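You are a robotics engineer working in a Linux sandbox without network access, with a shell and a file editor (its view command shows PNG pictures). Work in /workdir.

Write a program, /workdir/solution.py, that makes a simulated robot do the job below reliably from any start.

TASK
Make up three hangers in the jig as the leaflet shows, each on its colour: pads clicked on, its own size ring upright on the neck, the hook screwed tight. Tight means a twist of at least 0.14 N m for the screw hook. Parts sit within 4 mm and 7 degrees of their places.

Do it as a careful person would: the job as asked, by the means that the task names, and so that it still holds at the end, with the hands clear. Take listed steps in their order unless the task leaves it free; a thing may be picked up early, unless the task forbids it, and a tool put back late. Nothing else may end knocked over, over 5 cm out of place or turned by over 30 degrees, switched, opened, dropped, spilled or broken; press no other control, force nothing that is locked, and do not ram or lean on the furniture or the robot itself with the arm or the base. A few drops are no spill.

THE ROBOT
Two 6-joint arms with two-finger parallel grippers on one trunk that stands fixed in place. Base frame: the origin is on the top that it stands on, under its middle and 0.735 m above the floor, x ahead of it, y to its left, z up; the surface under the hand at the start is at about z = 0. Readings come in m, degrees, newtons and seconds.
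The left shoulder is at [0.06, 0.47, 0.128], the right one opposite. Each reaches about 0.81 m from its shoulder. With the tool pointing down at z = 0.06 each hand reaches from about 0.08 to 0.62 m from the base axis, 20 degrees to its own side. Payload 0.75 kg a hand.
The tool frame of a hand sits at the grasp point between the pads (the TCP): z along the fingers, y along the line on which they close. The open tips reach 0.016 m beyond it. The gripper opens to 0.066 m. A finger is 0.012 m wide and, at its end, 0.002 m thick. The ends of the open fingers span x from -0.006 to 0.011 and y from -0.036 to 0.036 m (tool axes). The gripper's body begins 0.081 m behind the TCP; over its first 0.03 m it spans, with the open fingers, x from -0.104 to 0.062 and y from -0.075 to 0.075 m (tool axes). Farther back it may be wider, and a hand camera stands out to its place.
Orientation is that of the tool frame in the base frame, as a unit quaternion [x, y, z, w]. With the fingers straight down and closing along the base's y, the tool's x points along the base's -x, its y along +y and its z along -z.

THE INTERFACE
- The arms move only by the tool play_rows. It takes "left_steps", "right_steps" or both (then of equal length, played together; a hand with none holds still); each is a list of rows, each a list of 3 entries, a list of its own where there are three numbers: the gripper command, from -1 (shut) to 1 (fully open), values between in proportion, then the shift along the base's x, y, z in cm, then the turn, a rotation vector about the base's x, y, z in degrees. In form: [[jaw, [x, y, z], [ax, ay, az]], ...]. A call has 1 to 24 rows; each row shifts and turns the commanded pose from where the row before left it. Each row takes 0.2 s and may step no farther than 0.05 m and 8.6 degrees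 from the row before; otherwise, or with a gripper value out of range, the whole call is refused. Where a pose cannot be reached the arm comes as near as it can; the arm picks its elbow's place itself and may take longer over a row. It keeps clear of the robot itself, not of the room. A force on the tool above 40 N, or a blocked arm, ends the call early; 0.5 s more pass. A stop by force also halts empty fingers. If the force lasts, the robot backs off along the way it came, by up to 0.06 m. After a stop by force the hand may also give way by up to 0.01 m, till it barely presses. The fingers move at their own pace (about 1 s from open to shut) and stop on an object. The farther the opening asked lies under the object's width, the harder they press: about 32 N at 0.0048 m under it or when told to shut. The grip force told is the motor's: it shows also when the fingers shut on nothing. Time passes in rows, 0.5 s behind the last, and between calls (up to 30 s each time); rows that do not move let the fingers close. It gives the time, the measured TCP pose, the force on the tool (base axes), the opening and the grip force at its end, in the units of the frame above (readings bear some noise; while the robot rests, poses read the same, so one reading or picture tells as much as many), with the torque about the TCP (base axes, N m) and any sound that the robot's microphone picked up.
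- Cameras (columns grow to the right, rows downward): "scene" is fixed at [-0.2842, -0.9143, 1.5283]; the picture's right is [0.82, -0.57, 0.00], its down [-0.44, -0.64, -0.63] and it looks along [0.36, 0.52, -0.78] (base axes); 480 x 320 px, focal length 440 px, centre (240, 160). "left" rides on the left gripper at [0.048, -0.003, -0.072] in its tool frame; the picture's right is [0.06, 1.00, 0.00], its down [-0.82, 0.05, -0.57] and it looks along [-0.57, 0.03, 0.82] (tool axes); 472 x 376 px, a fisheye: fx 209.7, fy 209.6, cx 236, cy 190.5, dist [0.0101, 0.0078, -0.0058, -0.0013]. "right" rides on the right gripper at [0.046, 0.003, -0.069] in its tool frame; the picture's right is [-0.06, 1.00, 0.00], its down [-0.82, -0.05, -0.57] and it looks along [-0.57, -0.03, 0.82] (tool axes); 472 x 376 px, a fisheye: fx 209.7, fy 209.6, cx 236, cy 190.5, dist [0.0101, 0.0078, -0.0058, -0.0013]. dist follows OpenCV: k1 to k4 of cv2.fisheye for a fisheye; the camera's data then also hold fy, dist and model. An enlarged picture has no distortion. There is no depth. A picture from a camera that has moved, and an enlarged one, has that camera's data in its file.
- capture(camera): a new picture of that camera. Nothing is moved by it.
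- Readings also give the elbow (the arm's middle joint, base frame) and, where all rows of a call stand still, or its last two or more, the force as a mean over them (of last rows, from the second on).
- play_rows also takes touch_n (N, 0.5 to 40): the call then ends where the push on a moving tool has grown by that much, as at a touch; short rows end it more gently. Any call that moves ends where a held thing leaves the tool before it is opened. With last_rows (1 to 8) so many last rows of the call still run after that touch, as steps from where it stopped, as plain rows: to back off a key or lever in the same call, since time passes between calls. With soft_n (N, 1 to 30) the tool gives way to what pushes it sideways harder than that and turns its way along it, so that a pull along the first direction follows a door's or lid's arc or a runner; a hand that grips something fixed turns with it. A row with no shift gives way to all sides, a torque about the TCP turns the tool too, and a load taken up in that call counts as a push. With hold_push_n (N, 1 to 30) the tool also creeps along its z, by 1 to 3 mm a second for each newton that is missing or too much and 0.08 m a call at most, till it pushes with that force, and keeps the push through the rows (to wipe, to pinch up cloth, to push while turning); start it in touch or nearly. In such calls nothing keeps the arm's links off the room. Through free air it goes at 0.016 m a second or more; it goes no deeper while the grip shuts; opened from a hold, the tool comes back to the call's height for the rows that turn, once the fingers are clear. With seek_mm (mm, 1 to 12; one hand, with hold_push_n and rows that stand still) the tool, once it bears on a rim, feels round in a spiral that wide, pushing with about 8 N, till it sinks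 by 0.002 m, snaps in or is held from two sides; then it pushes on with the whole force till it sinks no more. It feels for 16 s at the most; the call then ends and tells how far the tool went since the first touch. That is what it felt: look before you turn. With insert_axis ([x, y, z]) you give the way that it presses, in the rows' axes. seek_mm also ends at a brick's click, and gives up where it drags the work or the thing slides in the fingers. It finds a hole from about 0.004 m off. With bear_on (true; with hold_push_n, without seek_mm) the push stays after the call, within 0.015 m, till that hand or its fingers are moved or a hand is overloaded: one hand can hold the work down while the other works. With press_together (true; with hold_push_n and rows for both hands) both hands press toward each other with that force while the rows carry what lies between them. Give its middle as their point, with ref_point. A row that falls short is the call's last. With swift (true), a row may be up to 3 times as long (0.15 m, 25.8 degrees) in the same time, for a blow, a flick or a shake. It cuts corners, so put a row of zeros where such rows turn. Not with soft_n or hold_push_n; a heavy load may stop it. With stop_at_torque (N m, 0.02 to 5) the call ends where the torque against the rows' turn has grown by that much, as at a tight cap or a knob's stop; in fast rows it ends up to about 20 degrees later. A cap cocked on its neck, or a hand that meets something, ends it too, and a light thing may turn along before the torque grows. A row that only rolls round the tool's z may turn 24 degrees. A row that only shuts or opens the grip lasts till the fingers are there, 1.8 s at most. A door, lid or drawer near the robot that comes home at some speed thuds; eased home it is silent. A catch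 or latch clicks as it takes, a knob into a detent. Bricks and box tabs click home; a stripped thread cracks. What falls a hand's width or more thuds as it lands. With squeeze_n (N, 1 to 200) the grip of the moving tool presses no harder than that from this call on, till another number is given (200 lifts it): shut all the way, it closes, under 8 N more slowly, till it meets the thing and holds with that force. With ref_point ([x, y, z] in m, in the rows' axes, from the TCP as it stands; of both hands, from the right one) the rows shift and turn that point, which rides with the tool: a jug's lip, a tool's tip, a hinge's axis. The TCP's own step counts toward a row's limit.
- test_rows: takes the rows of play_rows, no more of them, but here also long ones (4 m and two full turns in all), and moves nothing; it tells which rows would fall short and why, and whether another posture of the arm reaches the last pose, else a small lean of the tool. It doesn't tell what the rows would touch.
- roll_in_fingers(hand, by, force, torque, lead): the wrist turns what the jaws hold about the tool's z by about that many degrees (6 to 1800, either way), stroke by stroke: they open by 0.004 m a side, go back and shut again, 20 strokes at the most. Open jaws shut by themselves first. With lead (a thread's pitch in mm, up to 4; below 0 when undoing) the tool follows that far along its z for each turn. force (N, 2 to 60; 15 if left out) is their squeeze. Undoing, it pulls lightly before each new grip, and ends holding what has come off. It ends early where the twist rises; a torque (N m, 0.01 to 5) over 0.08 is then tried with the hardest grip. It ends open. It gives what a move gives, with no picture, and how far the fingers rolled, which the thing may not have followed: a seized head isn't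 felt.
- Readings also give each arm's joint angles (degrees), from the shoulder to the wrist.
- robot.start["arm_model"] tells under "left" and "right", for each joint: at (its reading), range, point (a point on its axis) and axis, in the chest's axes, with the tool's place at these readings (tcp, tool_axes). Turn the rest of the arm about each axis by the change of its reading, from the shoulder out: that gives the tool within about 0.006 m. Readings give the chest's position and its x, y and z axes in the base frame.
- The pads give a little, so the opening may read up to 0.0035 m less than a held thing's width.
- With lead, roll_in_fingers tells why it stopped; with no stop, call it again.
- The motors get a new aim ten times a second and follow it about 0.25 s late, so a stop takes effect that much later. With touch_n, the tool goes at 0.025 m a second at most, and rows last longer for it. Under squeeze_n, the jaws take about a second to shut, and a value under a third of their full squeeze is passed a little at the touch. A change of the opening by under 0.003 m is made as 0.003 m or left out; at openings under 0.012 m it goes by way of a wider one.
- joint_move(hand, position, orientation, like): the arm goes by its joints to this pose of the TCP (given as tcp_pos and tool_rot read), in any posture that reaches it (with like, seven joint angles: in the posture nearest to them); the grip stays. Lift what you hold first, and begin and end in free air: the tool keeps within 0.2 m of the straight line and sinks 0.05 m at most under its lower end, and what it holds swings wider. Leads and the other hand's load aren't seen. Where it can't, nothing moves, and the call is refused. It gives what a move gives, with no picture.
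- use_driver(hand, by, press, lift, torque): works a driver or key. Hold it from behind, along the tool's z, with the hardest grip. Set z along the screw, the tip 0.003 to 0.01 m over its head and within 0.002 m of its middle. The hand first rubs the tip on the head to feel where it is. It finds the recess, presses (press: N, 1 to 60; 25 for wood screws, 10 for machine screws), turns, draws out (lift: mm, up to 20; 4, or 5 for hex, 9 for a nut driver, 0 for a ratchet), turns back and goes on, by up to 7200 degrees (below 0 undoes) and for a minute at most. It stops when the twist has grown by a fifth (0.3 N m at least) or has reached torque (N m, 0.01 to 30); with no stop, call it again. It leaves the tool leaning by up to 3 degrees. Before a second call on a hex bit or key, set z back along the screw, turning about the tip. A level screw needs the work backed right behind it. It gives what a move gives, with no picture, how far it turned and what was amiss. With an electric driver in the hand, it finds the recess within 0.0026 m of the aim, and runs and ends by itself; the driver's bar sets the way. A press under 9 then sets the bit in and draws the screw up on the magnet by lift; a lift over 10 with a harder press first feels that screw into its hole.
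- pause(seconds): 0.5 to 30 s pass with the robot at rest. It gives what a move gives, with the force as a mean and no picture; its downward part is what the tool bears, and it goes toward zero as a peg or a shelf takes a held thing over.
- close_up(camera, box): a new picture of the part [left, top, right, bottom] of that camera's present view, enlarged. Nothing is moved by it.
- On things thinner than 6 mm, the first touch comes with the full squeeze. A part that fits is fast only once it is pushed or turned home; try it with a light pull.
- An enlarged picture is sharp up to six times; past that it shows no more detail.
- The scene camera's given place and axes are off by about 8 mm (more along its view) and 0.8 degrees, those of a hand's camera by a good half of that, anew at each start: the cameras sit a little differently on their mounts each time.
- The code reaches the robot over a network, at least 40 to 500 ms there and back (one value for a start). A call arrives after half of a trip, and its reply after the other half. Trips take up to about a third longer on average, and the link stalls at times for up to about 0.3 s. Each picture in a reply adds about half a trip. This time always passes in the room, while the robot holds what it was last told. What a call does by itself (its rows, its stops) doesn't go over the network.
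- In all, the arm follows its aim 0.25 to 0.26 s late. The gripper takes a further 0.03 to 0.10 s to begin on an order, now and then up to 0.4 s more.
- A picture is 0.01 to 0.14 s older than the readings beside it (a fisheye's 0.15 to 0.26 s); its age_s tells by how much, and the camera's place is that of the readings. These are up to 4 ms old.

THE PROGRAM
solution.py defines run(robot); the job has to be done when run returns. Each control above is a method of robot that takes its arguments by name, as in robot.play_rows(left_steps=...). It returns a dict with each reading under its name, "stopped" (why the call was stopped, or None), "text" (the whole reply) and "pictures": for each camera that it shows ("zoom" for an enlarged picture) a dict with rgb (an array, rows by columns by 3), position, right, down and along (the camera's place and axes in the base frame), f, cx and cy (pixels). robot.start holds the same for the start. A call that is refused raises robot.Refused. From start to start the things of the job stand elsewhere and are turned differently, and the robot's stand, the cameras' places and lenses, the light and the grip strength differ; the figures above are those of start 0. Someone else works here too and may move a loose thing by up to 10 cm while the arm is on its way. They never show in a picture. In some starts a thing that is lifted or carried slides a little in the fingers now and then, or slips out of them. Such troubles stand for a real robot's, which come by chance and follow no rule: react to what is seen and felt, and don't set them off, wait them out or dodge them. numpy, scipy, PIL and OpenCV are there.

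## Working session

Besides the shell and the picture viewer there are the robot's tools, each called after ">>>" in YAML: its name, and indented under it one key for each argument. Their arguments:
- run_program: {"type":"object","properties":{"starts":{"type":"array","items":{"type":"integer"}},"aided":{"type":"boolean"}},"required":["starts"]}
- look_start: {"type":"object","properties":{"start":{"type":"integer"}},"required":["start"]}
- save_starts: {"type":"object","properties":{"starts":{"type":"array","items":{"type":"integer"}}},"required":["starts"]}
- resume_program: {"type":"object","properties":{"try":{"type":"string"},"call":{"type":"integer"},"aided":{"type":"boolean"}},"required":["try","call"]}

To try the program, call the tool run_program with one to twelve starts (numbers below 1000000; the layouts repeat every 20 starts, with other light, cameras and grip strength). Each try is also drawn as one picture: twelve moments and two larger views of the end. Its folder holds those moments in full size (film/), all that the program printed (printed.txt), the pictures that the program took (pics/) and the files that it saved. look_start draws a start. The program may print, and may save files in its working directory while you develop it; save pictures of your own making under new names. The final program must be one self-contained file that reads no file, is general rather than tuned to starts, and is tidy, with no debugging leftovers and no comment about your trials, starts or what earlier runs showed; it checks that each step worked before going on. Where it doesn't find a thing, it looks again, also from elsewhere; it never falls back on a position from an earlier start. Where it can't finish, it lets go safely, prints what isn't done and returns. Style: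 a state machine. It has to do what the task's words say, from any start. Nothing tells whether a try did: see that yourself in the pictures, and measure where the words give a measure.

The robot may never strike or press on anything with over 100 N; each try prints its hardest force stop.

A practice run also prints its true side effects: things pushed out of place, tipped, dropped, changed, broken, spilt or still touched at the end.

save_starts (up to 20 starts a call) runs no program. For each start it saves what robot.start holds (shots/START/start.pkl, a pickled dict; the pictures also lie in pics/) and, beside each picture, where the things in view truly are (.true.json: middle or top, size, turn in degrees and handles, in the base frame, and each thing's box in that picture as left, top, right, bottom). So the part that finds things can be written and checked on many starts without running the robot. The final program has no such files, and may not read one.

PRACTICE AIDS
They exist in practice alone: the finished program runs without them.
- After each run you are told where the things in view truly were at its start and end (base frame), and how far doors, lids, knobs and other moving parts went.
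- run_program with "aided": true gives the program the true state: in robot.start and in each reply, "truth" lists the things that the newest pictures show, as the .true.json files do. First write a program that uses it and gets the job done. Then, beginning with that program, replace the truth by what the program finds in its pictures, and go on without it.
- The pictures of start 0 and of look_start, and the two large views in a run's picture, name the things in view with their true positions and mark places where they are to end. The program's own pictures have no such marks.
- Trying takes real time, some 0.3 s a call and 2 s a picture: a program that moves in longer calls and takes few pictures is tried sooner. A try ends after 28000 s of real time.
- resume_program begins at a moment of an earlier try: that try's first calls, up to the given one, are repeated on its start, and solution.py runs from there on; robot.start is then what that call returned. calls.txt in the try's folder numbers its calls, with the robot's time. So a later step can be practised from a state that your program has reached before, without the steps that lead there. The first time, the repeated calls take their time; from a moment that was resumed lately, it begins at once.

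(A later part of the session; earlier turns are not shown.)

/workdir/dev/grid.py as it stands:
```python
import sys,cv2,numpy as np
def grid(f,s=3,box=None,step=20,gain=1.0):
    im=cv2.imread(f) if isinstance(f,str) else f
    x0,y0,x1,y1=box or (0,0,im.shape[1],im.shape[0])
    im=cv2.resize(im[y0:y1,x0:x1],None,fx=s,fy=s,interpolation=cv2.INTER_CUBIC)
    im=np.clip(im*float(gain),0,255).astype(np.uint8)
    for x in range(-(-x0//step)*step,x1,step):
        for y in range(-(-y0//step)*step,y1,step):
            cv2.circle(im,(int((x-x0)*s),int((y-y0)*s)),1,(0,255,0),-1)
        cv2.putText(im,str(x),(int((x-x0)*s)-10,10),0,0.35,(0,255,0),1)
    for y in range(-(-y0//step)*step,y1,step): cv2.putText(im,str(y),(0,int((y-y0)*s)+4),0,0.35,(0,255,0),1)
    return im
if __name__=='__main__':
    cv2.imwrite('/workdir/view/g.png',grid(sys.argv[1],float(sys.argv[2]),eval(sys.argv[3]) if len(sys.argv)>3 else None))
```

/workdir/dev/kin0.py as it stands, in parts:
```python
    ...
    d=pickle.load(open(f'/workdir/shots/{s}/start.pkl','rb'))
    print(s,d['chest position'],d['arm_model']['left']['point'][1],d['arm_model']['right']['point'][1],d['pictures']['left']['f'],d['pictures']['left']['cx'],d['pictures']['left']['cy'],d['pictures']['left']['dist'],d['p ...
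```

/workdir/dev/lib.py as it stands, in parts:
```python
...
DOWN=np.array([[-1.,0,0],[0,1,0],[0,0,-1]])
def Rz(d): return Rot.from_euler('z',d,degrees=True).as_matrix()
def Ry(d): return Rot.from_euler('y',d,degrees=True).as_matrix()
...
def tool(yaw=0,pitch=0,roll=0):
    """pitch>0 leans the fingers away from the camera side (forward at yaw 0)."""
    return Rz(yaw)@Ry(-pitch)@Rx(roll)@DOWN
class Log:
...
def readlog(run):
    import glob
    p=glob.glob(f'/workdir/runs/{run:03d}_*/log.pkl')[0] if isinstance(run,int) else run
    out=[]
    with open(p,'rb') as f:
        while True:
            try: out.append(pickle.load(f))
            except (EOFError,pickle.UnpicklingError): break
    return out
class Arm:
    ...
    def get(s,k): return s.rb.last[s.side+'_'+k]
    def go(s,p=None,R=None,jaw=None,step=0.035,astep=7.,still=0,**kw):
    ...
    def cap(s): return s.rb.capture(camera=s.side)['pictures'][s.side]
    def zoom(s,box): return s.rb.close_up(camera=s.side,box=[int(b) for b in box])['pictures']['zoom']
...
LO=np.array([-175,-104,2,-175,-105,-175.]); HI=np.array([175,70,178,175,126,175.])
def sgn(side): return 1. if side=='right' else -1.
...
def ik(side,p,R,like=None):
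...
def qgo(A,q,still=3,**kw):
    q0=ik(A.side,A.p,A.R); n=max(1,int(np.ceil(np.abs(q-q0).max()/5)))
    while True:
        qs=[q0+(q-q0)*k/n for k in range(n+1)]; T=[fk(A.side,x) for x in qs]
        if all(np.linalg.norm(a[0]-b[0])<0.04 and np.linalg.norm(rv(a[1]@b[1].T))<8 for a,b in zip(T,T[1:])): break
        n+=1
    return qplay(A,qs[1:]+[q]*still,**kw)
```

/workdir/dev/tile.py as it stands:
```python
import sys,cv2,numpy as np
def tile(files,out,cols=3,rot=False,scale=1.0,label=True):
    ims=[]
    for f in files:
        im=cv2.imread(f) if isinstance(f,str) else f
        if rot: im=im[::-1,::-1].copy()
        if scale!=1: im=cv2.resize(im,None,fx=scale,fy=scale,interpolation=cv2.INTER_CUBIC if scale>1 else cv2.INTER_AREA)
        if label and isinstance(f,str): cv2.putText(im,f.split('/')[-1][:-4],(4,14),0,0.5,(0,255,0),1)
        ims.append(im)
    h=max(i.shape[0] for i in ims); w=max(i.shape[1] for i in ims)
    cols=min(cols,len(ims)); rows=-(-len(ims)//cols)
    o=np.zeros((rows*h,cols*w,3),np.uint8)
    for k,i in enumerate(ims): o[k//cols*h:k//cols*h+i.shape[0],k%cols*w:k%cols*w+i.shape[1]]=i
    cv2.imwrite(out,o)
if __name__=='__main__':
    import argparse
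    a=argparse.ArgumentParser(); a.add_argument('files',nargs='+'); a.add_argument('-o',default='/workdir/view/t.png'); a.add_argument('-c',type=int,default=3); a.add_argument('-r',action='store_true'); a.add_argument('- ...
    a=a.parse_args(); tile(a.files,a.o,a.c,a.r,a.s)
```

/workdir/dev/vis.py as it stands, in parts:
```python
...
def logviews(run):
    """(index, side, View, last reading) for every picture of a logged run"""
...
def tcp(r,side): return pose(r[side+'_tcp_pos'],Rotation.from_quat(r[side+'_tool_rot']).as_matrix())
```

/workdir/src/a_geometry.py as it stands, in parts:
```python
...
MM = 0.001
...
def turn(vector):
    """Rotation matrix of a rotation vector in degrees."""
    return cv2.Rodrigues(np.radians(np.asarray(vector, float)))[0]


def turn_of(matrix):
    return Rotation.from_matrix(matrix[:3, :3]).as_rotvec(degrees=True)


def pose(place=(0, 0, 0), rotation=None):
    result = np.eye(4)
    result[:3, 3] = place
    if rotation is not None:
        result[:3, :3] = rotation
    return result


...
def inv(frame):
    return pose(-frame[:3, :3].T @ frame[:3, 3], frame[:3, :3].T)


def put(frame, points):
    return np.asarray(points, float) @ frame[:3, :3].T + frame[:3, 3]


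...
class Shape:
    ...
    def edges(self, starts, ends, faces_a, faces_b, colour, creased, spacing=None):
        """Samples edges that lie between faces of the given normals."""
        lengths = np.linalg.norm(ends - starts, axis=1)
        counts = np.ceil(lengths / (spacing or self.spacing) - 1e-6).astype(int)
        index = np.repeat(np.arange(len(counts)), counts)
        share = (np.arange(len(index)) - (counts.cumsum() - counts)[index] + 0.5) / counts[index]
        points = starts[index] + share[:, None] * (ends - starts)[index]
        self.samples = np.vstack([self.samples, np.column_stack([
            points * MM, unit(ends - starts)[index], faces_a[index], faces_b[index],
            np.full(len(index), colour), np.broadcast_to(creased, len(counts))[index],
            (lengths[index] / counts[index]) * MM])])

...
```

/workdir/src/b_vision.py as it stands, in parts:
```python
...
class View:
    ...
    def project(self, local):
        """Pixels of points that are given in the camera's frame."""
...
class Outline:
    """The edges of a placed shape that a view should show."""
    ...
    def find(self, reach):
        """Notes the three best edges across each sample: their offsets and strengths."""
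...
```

View /workdir/view/t.png

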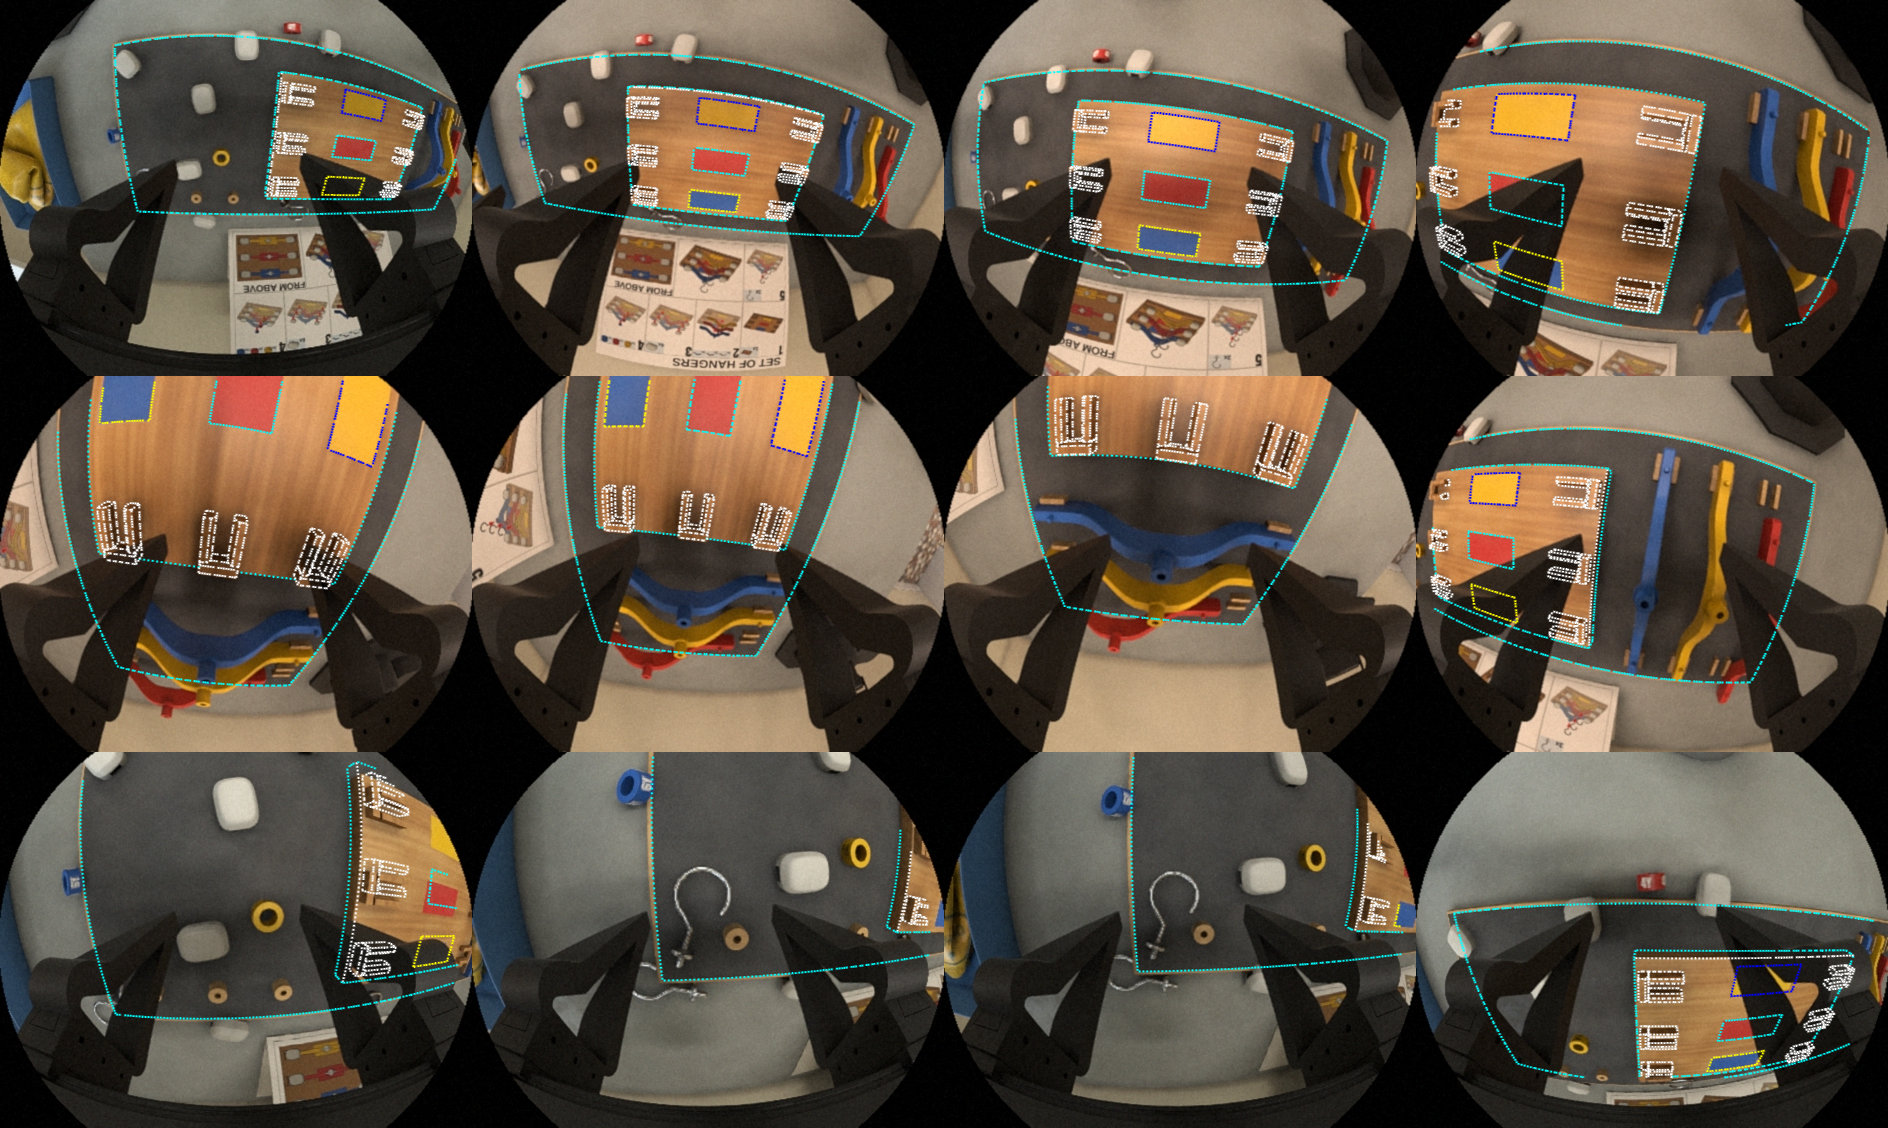

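```bash
cd /workdir && cat > solution.py <<'E'
import sys; sys.path.insert(0,'/workdir/dev')
from lib import *
def ok(q): return q is not None and (q>LO+5).all() and (q<HI-5).all() and q[2]>25 and abs(q[4])>15 and abs(q[3])<100
def run(robot):
    rb=Log(robot); L=Arm(rb,'left'); R=Arm(rb,'right')
    rng=np.random.default_rng(int(abs(robot.start['left_tcp_pos'][0])*1e4))
    park={A:ik(A.side,np.array([0.30,-0.36*sgn(A.side),0.25]),tool()) for A in (L,R)}
    qgo(R,park[R])
    for A,ys in ((L,(-0.02,0.3)),(R,(-0.3,0.05))):
        rb.tag='survey'
        for k in range(36):
            while True:
                p=np.array([rng.uniform(0.25,0.42),rng.uniform(*ys),rng.uniform(0.16,0.26)])
                Rm=Rz(rng.uniform(-180,180))@Ry(rng.uniform(0,40))@Rz(rng.uniform(-180,180))@DOWN
                q=ik(A.side,p,Rm); look=Rm@[-0.57,0,0.82]
                hit=p+look*p[2]/max(-look[2],0.1)
                if ok(q) and 0.2<hit[0]<0.55 and abs(hit[1]-0.04)<0.25 and (p+Rm@[-0.1,0,-0.1])[0]<0.5: break
            qgo(A,q,still=3); A.cap()
        qgo(A,park[A])
        rb.tag='fingers'
        qgo(A,ik(A.side,np.array([0.40,-0.36*sgn(A.side),0.30]),tool(0,45)))
        for j in (1,0.3,-0.4,-0.85):
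            A.go(jaw=j,still=5); A.cap(); A.zoom([146,100,326,280])
        A.jaw=1; qgo(A,park[A])
    rb.tag='gripper'
    for yaw in (0,90):
        qgo(L,ik('left',np.array([0.33,0.12,0.22]),tool(yaw,0)))
        qgo(R,ik('right',np.array([0.33,-0.10,0.20]),tool(90,50))); R.cap()
        R.go([0.33,-0.05,0.18],tool(90,40),still=3); R.cap(); R.zoom([176,130,296,250])
E
```

```text
(no output)
```

>>> run_program:
  starts: [0,1,7,9,15,19]

```text
start 0: the program ran to its end; ended at 469 s after 214 calls; force stops 0; side effects: none; picture: runs/008_start0/film.png
truly, at the start (base frame, m): yellow hanger middle [0.37, 0.367, 0.055], turned 0.0 degrees; yellow size ring middle [0.404, -0.148, 0.019], turned -45.0 degrees; red hanger middle [0.417, 0.445, 0.055], turned 3.0 degrees; red size ring middle [0.187, -0.049, 0.013], turned -85.0 degrees; blue hanger middle [0.37, 0.305, 0.055], turned 0.0 degrees; blue size ring middle [0.363, -0.339, 0.014], turned -43.0 degrees; screw hook middle [0.514, -0.002, 0.017], turned 138.0 degrees; shoulder pad middle [0.429, -0.205, 0.022], turned 100.0 degrees; shoulder pad middle [0.547, -0.182, 0.017], turned 72.0 degrees; screw hook middle [0.54, -0.325, 0.007], turned -13.0 degrees; shoulder pad middle [0.308, -0.177, 0.022], turned -169.0 degrees; shoulder pad middle [0.224, -0.117, 0.022], turned -175.0 degrees; screw hook middle [0.469, -0.295, 0.018], turned -110.0 degrees; shoulder pad middle [0.245, -0.299, 0.022], turned 39.0 degrees; shoulder pad middle [0.196, 0.014, 0.019], turned 172.0 degrees; hanger jig middle [0.37, 0.09, 0.027], turned -90.0 degrees
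truly, at the end (base frame, m): yellow hanger middle [0.37, 0.367, 0.055], turned 0.0 degrees; yellow size ring middle [0.404, -0.148, 0.019], turned -45.0 degrees; red hanger middle [0.417, 0.445, 0.055], turned 3.0 degrees; red size ring middle [0.187, -0.049, 0.013], turned -85.0 degrees; blue hanger middle [0.37, 0.305, 0.055], turned 0.0 degrees; blue size ring middle [0.363, -0.339, 0.014], turned -43.0 degrees; screw hook middle [0.514, -0.002, 0.017], turned 138.0 degrees; shoulder pad middle [0.429, -0.205, 0.022], turned 100.0 degrees; shoulder pad middle [0.547, -0.182, 0.017], turned 72.0 degrees; screw hook middle [0.54, -0.325, 0.007], turned -13.0 degrees; shoulder pad middle [0.224, -0.117, 0.022], turned -175.0 degrees; screw hook middle [0.469, -0.295, 0.018], turned -110.0 degrees; shoulder pad middle [0.196, 0.014, 0.019], turned 172.0 degrees; hanger jig middle [0.37, 0.09, 0.027], turned -90.0 degrees; black work board middle [0.37, 0.09, 0.013], turned -90.0 degrees; hanger leaflet middle [0.669, 0.08, 0.133], turned -89.0 degrees

start 1: the program ran to its end; ended at 615 s after 228 calls; force stops 0; side effects: none; picture: runs/008_start1/film.png
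truly, at the start (base frame, m): yellow hanger middle [0.37, 0.317, 0.055], turned 0.0 degrees; yellow size ring middle [0.41, -0.17, 0.019], turned -126.0 degrees; red hanger middle [0.364, 0.457, 0.051], turned 163.0 degrees; red size ring middle [0.427, -0.371, 0.019], turned -71.0 degrees; blue hanger middle [0.37, 0.255, 0.055], turned 0.0 degrees; blue size ring middle [0.219, -0.064, 0.019], turned 66.0 degrees; screw hook middle [0.211, -0.117, 0.013], turned 31.0 degrees; shoulder pad middle [0.211, 0.008, 0.022], turned -146.0 degrees; screw hook middle [0.394, -0.221, 0.018], turned 9.0 degrees; shoulder pad middle [0.196, -0.365, 0.017], turned 78.0 degrees; shoulder pad middle [0.219, -0.232, 0.022], turned -127.0 degrees; screw hook middle [0.484, -0.366, 0.013], turned -141.0 degrees; shoulder pad middle [0.35, -0.302, 0.022], turned -40.0 degrees; shoulder pad middle [0.351, -0.378, 0.022], turned 102.0 degrees; hanger jig middle [0.37, 0.04, 0.027], turned -90.0 degrees; black work board middle [0.37, 0.04, 0.013], turned -90.0 degrees
truly, at the end (base frame, m): yellow hanger middle [0.37, 0.317, 0.055], turned 0.0 degrees; yellow size ring middle [0.41, -0.17, 0.019], turned -126.0 degrees; red hanger middle [0.364, 0.457, 0.051], turned 163.0 degrees; red size ring middle [0.427, -0.371, 0.019], turned -71.0 degrees; blue hanger middle [0.37, 0.255, 0.055], turned 0.0 degrees; blue size ring middle [0.219, -0.064, 0.019], turned 66.0 degrees; screw hook middle [0.211, -0.117, 0.013], turned 31.0 degrees; shoulder pad middle [0.523, -0.111, 0.022], turned -3.0 degrees; shoulder pad middle [0.211, 0.008, 0.022], turned -146.0 degrees; screw hook middle [0.394, -0.221, 0.018], turned 9.0 degrees; shoulder pad middle [0.196, -0.365, 0.017], turned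 78.0 degrees; shoulder pad middle [0.219, -0.232, 0.022], turned -127.0 degrees; shoulder pad middle [0.351, -0.378, 0.022], turned 102.0 degrees; hanger jig middle [0.37, 0.04, 0.027], turned -90.0 degrees; black work board middle [0.37, 0.04, 0.013], turned -90.0 degrees; hanger leaflet middle [0.662, 0.043, 0.133], turned -91.0 degrees

start 7: the program ran to its end; ended at 555 s after 227 calls; force stops 0; side effects: none; picture: runs/008_start7/film.png
truly, at the start (base frame, m): yellow hanger middle [0.37, 0.267, 0.055], turned 0.0 degrees; yellow size ring middle [0.401, -0.389, 0.019], turned -132.0 degrees; red hanger middle [0.382, 0.401, 0.051], turned 166.0 degrees; red size ring middle [0.206, -0.256, 0.019], turned 67.0 degrees; blue hanger middle [0.37, 0.205, 0.055], turned 0.0 degrees; blue size ring middle [0.427, -0.339, 0.019], turned -108.0 degrees; screw hook middle [0.549, -0.367, 0.012], turned -68.0 degrees; shoulder pad middle [0.212, -0.331, 0.022], turned -5.0 degrees; shoulder pad middle [0.269, -0.292, 0.022], turned -89.0 degrees; screw hook middle [0.314, -0.205, 0.018], turned 131.0 degrees; shoulder pad middle [0.216, -0.143, 0.022], turned -22.0 degrees; shoulder pad middle [0.536, -0.439, 0.017], turned 117.0 degrees; screw hook middle [0.454, -0.191, 0.018], turned -88.0 degrees; shoulder pad middle [0.24, -0.44, 0.017], turned -152.0 degrees; shoulder pad middle [0.414, -0.252, 0.022], turned 159.0 degrees; hanger jig middle [0.37, -0.01, 0.027], turned -90.0 degrees
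truly, at the end (base frame, m): yellow hanger middle [0.37, 0.267, 0.055], turned 0.0 degrees; red hanger middle [0.382, 0.401, 0.051], turned 166.0 degrees; red size ring middle [0.206, -0.256, 0.019], turned 67.0 degrees; blue hanger middle [0.37, 0.205, 0.055], turned 0.0 degrees; screw hook middle [0.549, -0.367, 0.012], turned -68.0 degrees; shoulder pad middle [0.212, -0.331, 0.022], turned -5.0 degrees; shoulder pad middle [0.269, -0.292, 0.022], turned -89.0 degrees; screw hook middle [0.314, -0.205, 0.018], turned 131.0 degrees; shoulder pad middle [0.216, -0.143, 0.022], turned -22.0 degrees; shoulder pad middle [0.536, -0.439, 0.017], turned 117.0 degrees; shoulder pad middle [0.24, -0.44, 0.017], turned -152.0 degrees; shoulder pad middle [0.414, -0.252, 0.022], turned 159.0 degrees; hanger jig middle [0.37, -0.01, 0.027], turned -90.0 degrees; black work board middle [0.37, -0.01, 0.013], turned -90.0 degrees; hanger leaflet middle [0.666, -0.054, 0.133], turned -89.0 degrees

start 9: the program ran to its end; ended at 432 s after 215 calls; force stops 0; side effects: none; picture: runs/008_start9/film.png
truly, at the start (base frame, m): yellow hanger middle [0.47, 0.4, 0.051], turned 177.0 degrees; yellow size ring middle [0.547, -0.246, 0.013], turned 8.0 degrees; red hanger middle [0.421, 0.513, 0.051], turned 22.0 degrees; red size ring middle [0.218, -0.182, 0.019], turned -38.0 degrees; blue hanger middle [0.37, 0.305, 0.055], turned 0.0 degrees; blue size ring middle [0.427, -0.171, 0.019], turned 149.0 degrees; screw hook middle [0.554, -0.336, 0.011], turned -147.0 degrees; shoulder pad middle [0.293, -0.158, 0.022], turned 145.0 degrees; shoulder pad middle [0.513, -0.173, 0.022], turned -37.0 degrees; screw hook middle [0.523, -0.036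, 0.018], turned 86.0 degrees; shoulder pad middle [0.381, -0.274, 0.022], turned -142.0 degrees; shoulder pad middle [0.251, -0.355, 0.011], turned -7.0 degrees; screw hook middle [0.469, -0.333, 0.014], turned 65.0 degrees; shoulder pad middle [0.313, -0.343, 0.017], turned 74.0 degrees; shoulder pad middle [0.314, -0.237, 0.022], turned 25.0 degrees; hanger jig middle [0.37, 0.09, 0.027], turned -90.0 degrees
truly, at the end (base frame, m): yellow hanger middle [0.47, 0.4, 0.051], turned 177.0 degrees; yellow size ring middle [0.547, -0.246, 0.013], turned 8.0 degrees; red hanger middle [0.421, 0.513, 0.051], turned 22.0 degrees; red size ring middle [0.218, -0.182, 0.019], turned -38.0 degrees; blue hanger middle [0.37, 0.305, 0.055], turned 0.0 degrees; screw hook middle [0.554, -0.336, 0.011], turned -147.0 degrees; shoulder pad middle [0.293, -0.158, 0.022], turned 145.0 degrees; shoulder pad middle [0.513, -0.173, 0.022], turned -37.0 degrees; screw hook middle [0.523, -0.036, 0.018], turned 86.0 degrees; shoulder pad middle [0.381, -0.274, 0.022], turned -142.0 degrees; shoulder pad middle [0.251, -0.355, 0.011], turned -7.0 degrees; shoulder pad middle [0.313, -0.343, 0.017], turned 74.0 degrees; shoulder pad middle [0.314, -0.237, 0.022], turned 25.0 degrees; hanger jig middle [0.37, 0.09, 0.027], turned -90.0 degrees; black work board middle [0.37, 0.09, 0.013], turned -90.0 degrees; hanger leaflet middle [0.656, 0.11, 0.133], turned -90.0 degrees

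start 15: the program ran to its end; ended at 488 s after 225 calls; force stops 0; side effects: none; picture: runs/008_start15/film.png
truly, at the start (base frame, m): yellow hanger middle [0.37, 0.267, 0.055], turned 0.0 degrees; yellow size ring middle [0.544, -0.257, 0.014], turned -134.0 degrees; red hanger middle [0.37, 0.329, 0.055], turned 0.0 degrees; red size ring middle [0.511, -0.064, 0.019], turned -35.0 degrees; blue hanger middle [0.316, 0.175, 0.055], turned -6.0 degrees; blue size ring middle [0.355, -0.457, 0.008], turned -109.0 degrees; screw hook middle [0.254, -0.324, 0.018], turned -75.0 degrees; shoulder pad middle [0.255, -0.22, 0.022], turned -90.0 degrees; shoulder pad middle [0.211, -0.104, 0.022], turned 104.0 degrees; screw hook middle [0.485, -0.293, 0.056], turned -55.0 degrees; shoulder pad middle [0.195, -0.282, 0.017], turned -123.0 degrees; shoulder pad middle [0.45, -0.374, 0.022], turned 89.0 degrees; screw hook middle [0.322, -0.21, 0.018], turned 146.0 degrees; shoulder pad middle [0.25, -0.417, 0.022], turned 76.0 degrees; shoulder pad middle [0.365, -0.366, 0.022], turned -15.0 degrees; hanger jig middle [0.37, -0.01, 0.027], turned -90.0 degrees
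truly, at the end (base frame, m): yellow hanger middle [0.37, 0.267, 0.055], turned 0.0 degrees; red hanger middle [0.37, 0.329, 0.055], turned 0.0 degrees; red size ring middle [0.511, -0.064, 0.019], turned -35.0 degrees; blue hanger middle [0.316, 0.175, 0.055], turned -6.0 degrees; blue size ring middle [0.355, -0.457, 0.008], turned -109.0 degrees; screw hook middle [0.254, -0.324, 0.018], turned -75.0 degrees; shoulder pad middle [0.255, -0.22, 0.022], turned -90.0 degrees; shoulder pad middle [0.211, -0.104, 0.022], turned 104.0 degrees; screw hook middle [0.485, -0.293, 0.056], turned -55.0 degrees; shoulder pad middle [0.195, -0.282, 0.017], turned -123.0 degrees; shoulder pad middle [0.45, -0.374, 0.022], turned 89.0 degrees; screw hook middle [0.322, -0.21, 0.018], turned 146.0 degrees; shoulder pad middle [0.25, -0.417, 0.022], turned 76.0 degrees; shoulder pad middle [0.365, -0.366, 0.022], turned -15.0 degrees; hanger jig middle [0.37, -0.01, 0.027], turned -90.0 degrees; black work board middle [0.37, -0.01, 0.013], turned -90.0 degrees

start 19: the program ran to its end; ended at 488 s after 223 calls; force stops 0; side effects: none; picture: runs/008_start19/film.png
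truly, at the start (base frame, m): yellow hanger middle [0.37, 0.367, 0.055], turned 0.0 degrees; yellow size ring middle [0.373, -0.108, 0.019], turned -41.0 degrees; red hanger middle [0.399, 0.483, 0.055], turned 5.0 degrees; red size ring middle [0.485, -0.238, 0.019], turned -25.0 degrees; blue hanger middle [0.37, 0.305, 0.055], turned 0.0 degrees; blue size ring middle [0.545, -0.302, 0.013], turned 151.0 degrees; screw hook middle [0.292, -0.102, 0.018], turned 92.0 degrees; shoulder pad middle [0.357, -0.34, 0.017], turned 2.0 degrees; shoulder pad middle [0.194, -0.105, 0.018], turned 144.0 degrees; screw hook middle [0.194, -0.214, 0.012], turned 63.0 degrees; shoulder pad middle [0.423, -0.32, 0.022], turned 78.0 degrees; shoulder pad middle [0.217, -0.34, 0.017], turned 140.0 degrees; screw hook middle [0.471, -0.185, 0.018], turned 36.0 degrees; shoulder pad middle [0.222, -0.036, 0.022], turned 175.0 degrees; shoulder pad middle [0.337, -0.208, 0.022], turned -114.0 degrees; hanger jig middle [0.37, 0.09, 0.027], turned -90.0 degrees
truly, at the end (base frame, m): yellow hanger middle [0.37, 0.367, 0.055], turned 0.0 degrees; yellow size ring middle [0.373, -0.108, 0.019], turned -41.0 degrees; red hanger middle [0.399, 0.483, 0.055], turned 5.0 degrees; red size ring middle [0.485, -0.238, 0.019], turned -25.0 degrees; blue hanger middle [0.37, 0.305, 0.055], turned 0.0 degrees; blue size ring middle [0.545, -0.302, 0.013], turned 151.0 degrees; screw hook middle [0.292, -0.102, 0.018], turned 92.0 degrees; shoulder pad middle [0.357, -0.34, 0.017], turned 2.0 degrees; shoulder pad middle [0.194, -0.105, 0.018], turned 144.0 degrees; screw hook middle [0.194, -0.214, 0.012], turned 63.0 degrees; shoulder pad middle [0.423, -0.32, 0.022], turned 78.0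 degrees; shoulder pad middle [0.217, -0.34, 0.017], turned 140.0 degrees; shoulder pad middle [0.222, -0.036, 0.022], turned 175.0 degrees; shoulder pad middle [0.337, -0.208, 0.022], turned -114.0 degrees; hanger jig middle [0.37, 0.09, 0.027], turned -90.0 degrees; black work board middle [0.37, 0.09, 0.013], turned -90.0 degrees
```

```bash
cd /workdir/dev; df -h /workdir | tail -1; du -sh /workdir/runs; sed -i "s|p=glob.glob(f'/workdir/runs/{run:03d}_\*/log.pkl')\[0\] if isinstance(run,int) else run|p=glob.glob(f'/workdir/runs/{run:03d}_*/log.pkl')[0] if isinstance(run,int) else f'/workdir/runs/{run[0]:03d}_start{run[1]}/log.pkl' if isinstance(run,tuple) else run|" lib.py; cat > t2.py <<'E'
from vis import *
from grid import grid
for s in (0,1,7,9,15,19):
    l=readlog((8,s)); print(s,round(l[-1][4]-l[0][4]),l[-1][4]%10000)
vs=[v for v in logviews((8,7)) if v.tag in('fingers','gripper')]
print([(v.index,v.side,v.zoom) for v in vs])
b=lambda v:v.rgb[...,::-1].copy()
tile([grid(b(vs[0]),2,step=40,gain=1.5),grid(b(vs[1]),2,step=40,gain=1.5),grid(b(vs[6]),2,step=40,gain=1.5),grid(b(vs[7]),2,step=40,gain=1.5)],'/workdir/view/g.png',2)
tile([b(v) for v in vs[16:]],'/workdir/view/t.png',3)
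E
python3 t2.py
```

```text
/dev/vda        252G  2.0G   80G   3% /
609M	/workdir/runs
0 370 2893.8986451625824
1 447 2972.0402278900146
7 418 2942.3495116233826
9 356 2893.8064711093903
15 371 2908.0201115608215
19 380 2905.1758980751038
[(94, 'left', False), (95, 'left', True), (97, 'left', False), (98, 'left', True), (100, 'left', False), (101, 'left', True), (103, 'left', False), (104, 'left', True), (204, 'right', False), (205, 'right', True), (207, 'right', False), (208, 'right', True), (210, 'right', False), (211, 'right', True), (213, 'right', False), (214, 'right', True), (218, 'right', False), (220, 'right', False), (221, 'right', True), (224, 'right', False), (226, 'right', False), (227, 'right', True)]
```

View /workdir/view/g.png

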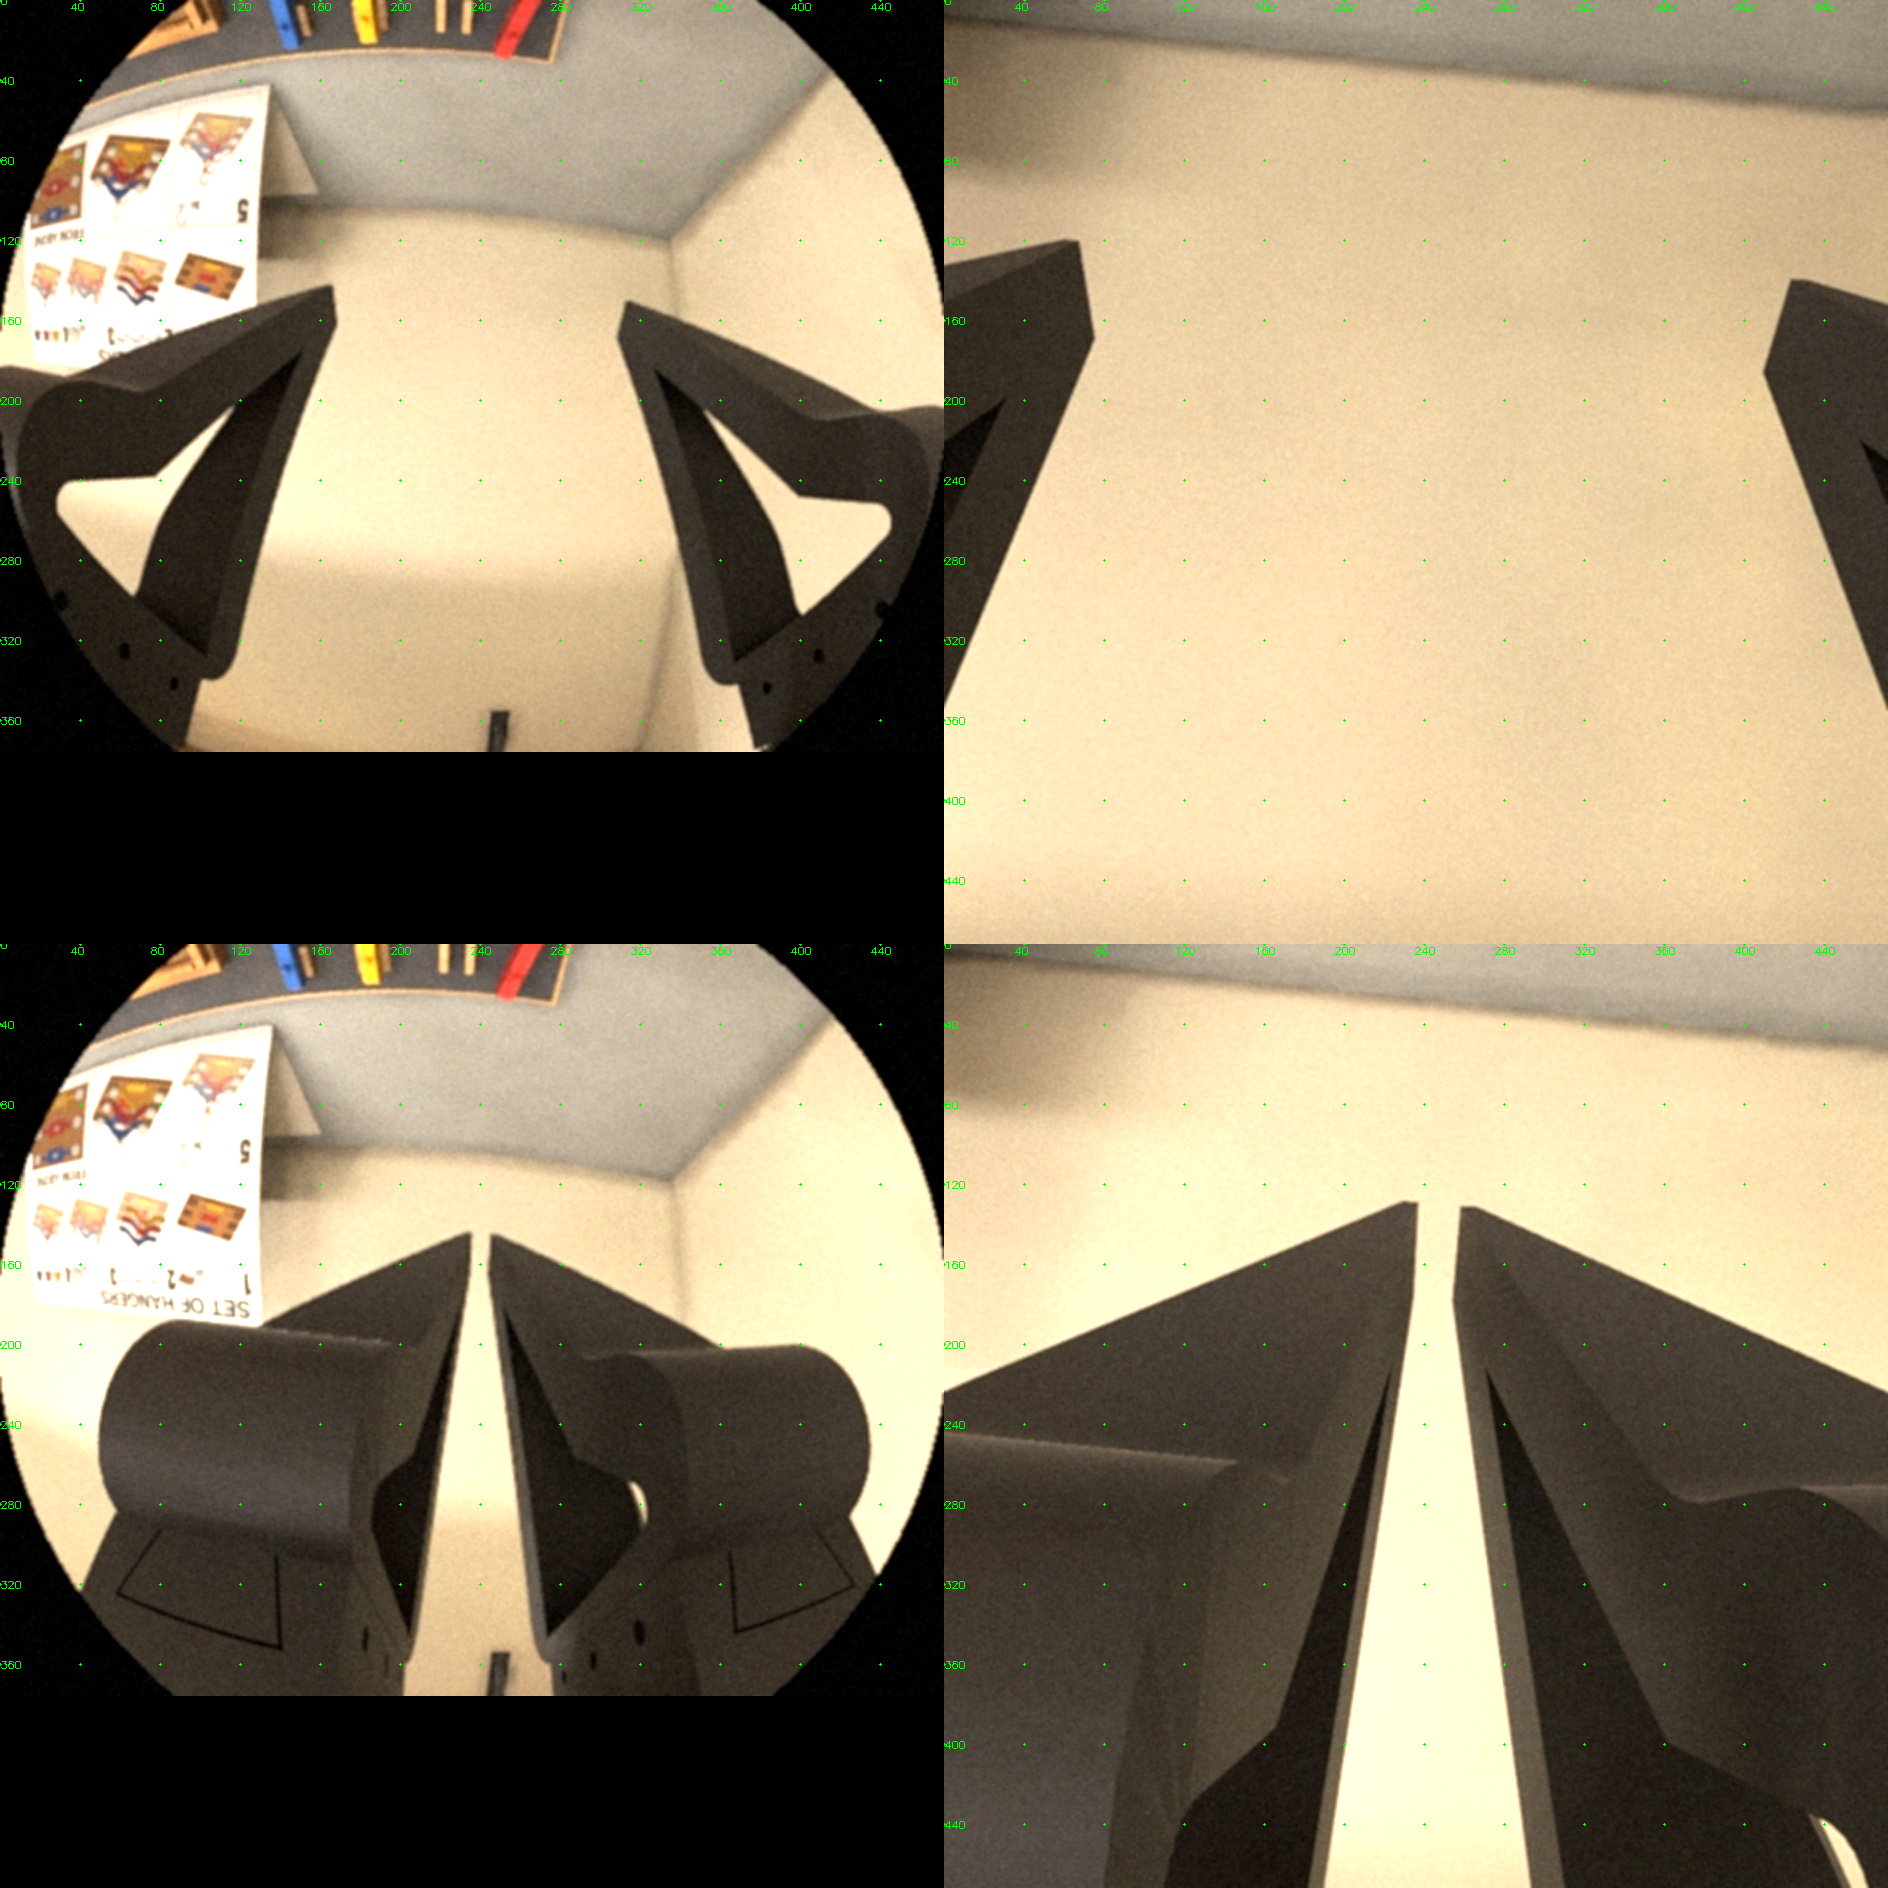

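View /workdir/view/t.png

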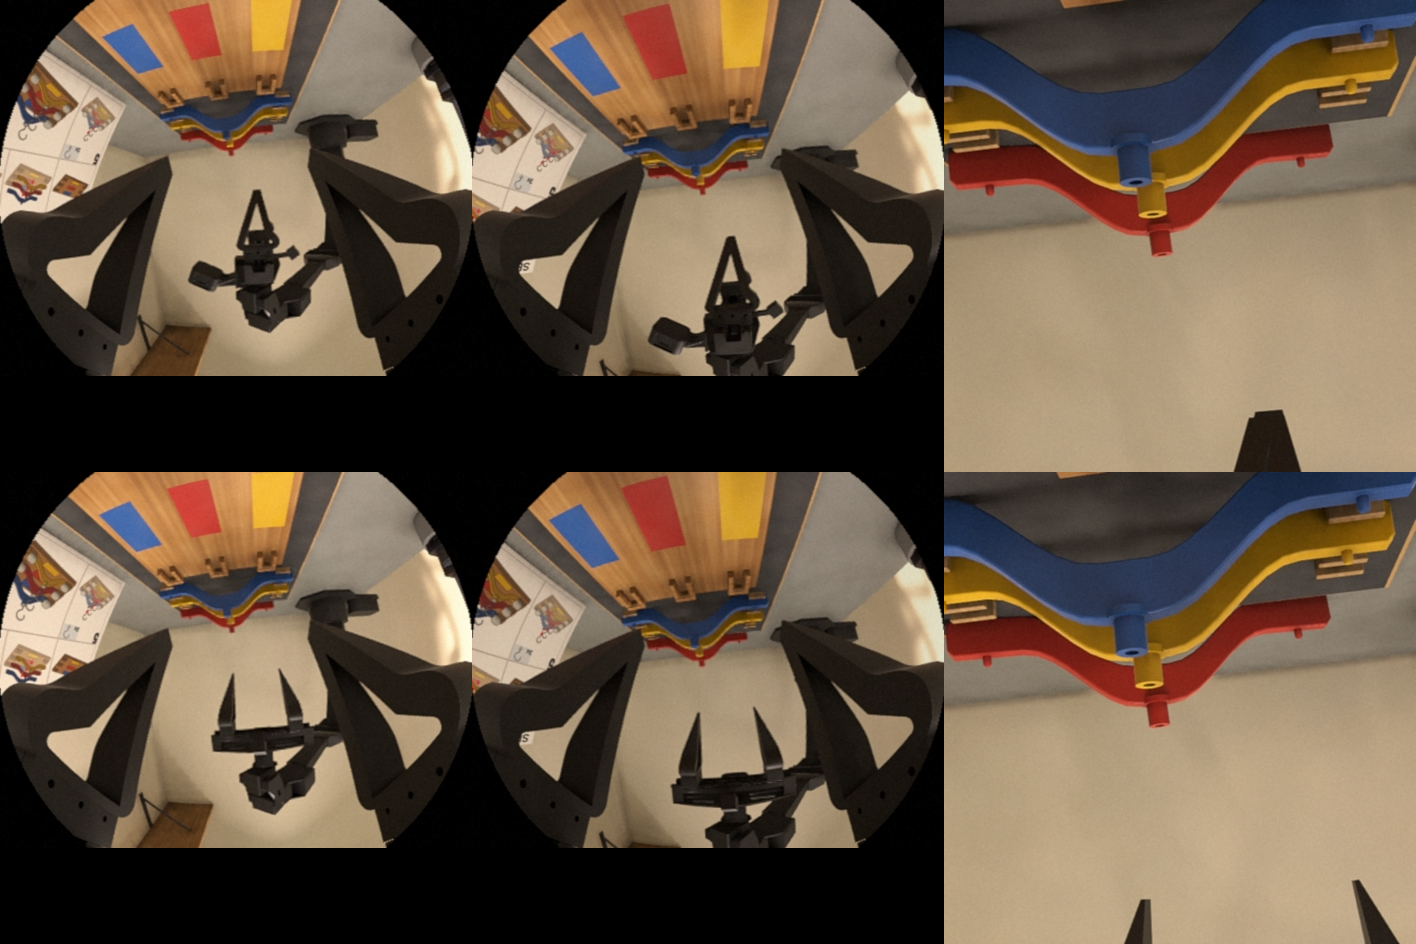

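```bash
cd /workdir/dev; sed -i 's/lengths \/ (spacing or self.spacing) - 1e-6/lengths \/ (spacing or self.spacing) - 0.0123/' ../src/a_geometry.py; cat > bundle.py <<'E'
from vis import *
from scipy.spatial import cKDTree
import scipy.sparse as sp
def nudge(d): return pose(np.array(d[:3])*MM,turn(d[3:6]))
def bundle(make,params,sig,groups,reaches,pitch=4,verbose=True):
    """make(**params)->dict of shapes. groups: list of dict(x,sigma,obs=fn(x)->[(view,frame,key,place,others)])"""
    names=list(sig); p0=np.array([params[n] for n in names],float); p=p0.copy(); ps=np.array([sig[n] for n in names])
    for g in groups: g.setdefault('x0',g['x'].copy())
    for reach in reaches:
        mk=lambda p:make(**{**params,**dict(zip(names,p))})
        S=mk(p); dS=[mk(p+1e-4*e) for e in np.eye(len(p))]
        trees={k:cKDTree(s.samples[:,:3]) for k,s in S.items()}
        A=[];B=[];O=[];W=[]
        for g in groups:
            obs=g['obs'](g['x']); dobs=[g['obs'](g['x']+1e-4*e) for e in np.eye(len(g['x']))]
            a=[];b=[];n=0
            for i,(v,fr,key,pl,oth) in enumerate(obs):
                v.frame=fr
                o=Outline(v,S[key],pl,[(S[k],q) for k,q in oth],pitch,g.get('only')); o.find(reach*getattr(v,'rs',1))
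                if not len(o.pixels): continue
                idx=trees[key].query(o.local)[1]
                sh=lambda fr,pl,loc:((v.project(put(inv(fr)@pl,loc))-o.pixels)*o.across).sum(1)*1e4
                a.append(np.column_stack([sh(fr,pl,d[key].samples[idx,:3]) if len(d[key].samples)==len(S[key].samples) else np.zeros(len(idx)) for d in dS]) if names else np.zeros((len(idx),0)))
                b.append(np.column_stack([sh(d[i][1],d[i][3],o.local) for d in dobs]))
                O.append(o.offsets); W.append(o.strengths); n+=len(idx)
            A+=a; B.append(np.vstack(b) if b else np.zeros((0,len(g['x'])))); g['n']=n
        J=sp.hstack([sp.csr_matrix(np.vstack(A)),sp.block_diag(B)]).tocsr(); O=np.vstack(O); W=np.vstack(W)
        s=np.concatenate([ps]+[g['sigma'] for g in groups]); before=np.concatenate([p-p0]+[g['x']-g['x0'] for g in groups]); ch=np.zeros(len(s))
        for width in np.geomspace(max(reach/2,1),max(reach/10,0.6),8):
            miss=O-(J@ch)[:,None]; w=W*np.exp(-0.5*(miss/width)**2); w/=w.sum(1,keepdims=True)+0.1
            sc=1/(4*width**2); N=sc*(J.T@sp.diags(w.sum(1))@J).toarray()+np.diag(s**-2.)
            ch+=np.linalg.solve(N,sc*J.T@(w*miss).sum(1)-(before+ch)/s**2)
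        p+=ch[:len(p)]; k=len(p); r=0; m=(W*(np.abs(miss)<1.5)).max(1)>0.25
        for g in groups:
            g['x']=g['x']+ch[k:k+len(g['x'])]; k+=len(g['x']); g['share']=m[r:r+g['n']].mean() if g['n'] else 0; r+=g['n']
        if verbose: print('reach',reach,'n',len(O),'share %.2f'%m.mean(),'rms %.2f'%np.sqrt((w*miss**2).sum()/w.sum()))
    sd=np.sqrt(np.diag(np.linalg.inv(N)))
    if verbose: print(', '.join(f'{n}={a:.2f}({b:.2f})' for n,a,b in zip(names,p,sd)))
    return {**params,**dict(zip(names,p))}
E
cat > t3.py <<'E'
from bundle import *
from scipy.optimize import least_squares
data={}
for s in (0,1,7,9,15,19):
    for v in logviews((8,s)):
        if v.tag=='fingers':
            v.mount=inv(tcp(v.reading,v.side))@v.frame; v.w=v.reading[v.side+'_grip_width']; data.setdefault((s,v.side),[]).append(v)
pickle.dump(data,open('fing.pkl','wb'))
for k,vs in data.items(): print(k,vs[0].mount[:3,3]*1000,turn_of(vs[0].mount),[v.w for v in vs[::2]])
vs=data[(7,'left')]
def tri(obs):
    def f(x): return np.concatenate([v.project(put(inv(v.mount),np.array([x[0],s*(v.w*500+x[1])+x[3],x[2]])*MM))+.5-uv for v,s,uv in obs])
    r=least_squares(f,[0,0,0,0]); print(r.x,np.abs(r.fun).max())
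tri([(vs[1],-1,(67,121)),(vs[1],1,(423,140)),(vs[7],-1,(237,129)),(vs[7],1,(258.5,131))])
tri([(vs[1],-1,(75,169)),(vs[1],1,(410,186)),(vs[7],-1,(234.5,176)),(vs[7],1,(254.5,178))])
tri([(vs[0],-1,(72,195)),(vs[0],1,(411,210)),(vs[7],-1,(180,270)),(vs[7],1,(371,278))])
tri([(vs[0],-1,(117,326)),(vs[0],1,(352,330)),(vs[6],-1,(206,345)),(vs[6],1,(269,345))])
E
python3 t3.py
```

```text
(0, 'left') [ 47.12  -3.77 -71.66] [-28.24 -26.31  83.72] [0.066, 0.043, 0.02, 0.004]
(0, 'right') [ 46.15   2.83 -68.8 ] [-26.82 -28.47  90.35] [0.066, 0.043, 0.02, 0.004]
(1, 'left') [ 47.9   -2.81 -72.53] [-28.03 -26.39  83.7 ] [0.066, 0.043, 0.02, 0.004]
(1, 'right') [ 48.2    2.32 -70.71] [-26.88 -28.33  90.22] [0.066, 0.043, 0.02, 0.004]
(7, 'left') [ 47.86  -2.3  -72.03] [-28.1  -26.57  83.58] [0.066, 0.043, 0.02, 0.004]
(7, 'right') [ 47.96   2.87 -71.15] [-26.84 -28.65  90.15] [0.066, 0.043, 0.02, 0.004]
(9, 'left') [ 46.33  -3.09 -71.22] [-28.14 -26.24  83.59] [0.0659, 0.0428, 0.0202, 0.004]
(9, 'right') [ 48.28   2.85 -71.08] [-26.89 -28.33  90.18] [0.0659, 0.0428, 0.0202, 0.004]
(15, 'left') [ 47.9   -2.47 -72.3 ] [-28.04 -26.37  83.63] [0.066, 0.0429, 0.02, 0.004]
(15, 'right') [ 48.1    2.69 -71.14] [-26.79 -28.42  90.12] [0.066, 0.0429, 0.02, 0.004]
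(19, 'left') [ 46.56  -2.5  -71.15] [-28.14 -26.32  83.73] [0.066, 0.0429, 0.02, 0.0039]
(19, 'right') [ 48.45   2.83 -71.27] [-26.89 -28.45  90.23] [0.066, 0.0429, 0.02, 0.0039]
[12.72 -0.   12.35  1.9 ] 0.8397573639251306
[ 2.98 -0.03 12.27  2.03] 0.7061203093542758
[ 24.47   5.31 -43.58   2.16] 0.8777677450542569
[-22.67   7.93 -55.65   2.49] 2.0388755457763637
```

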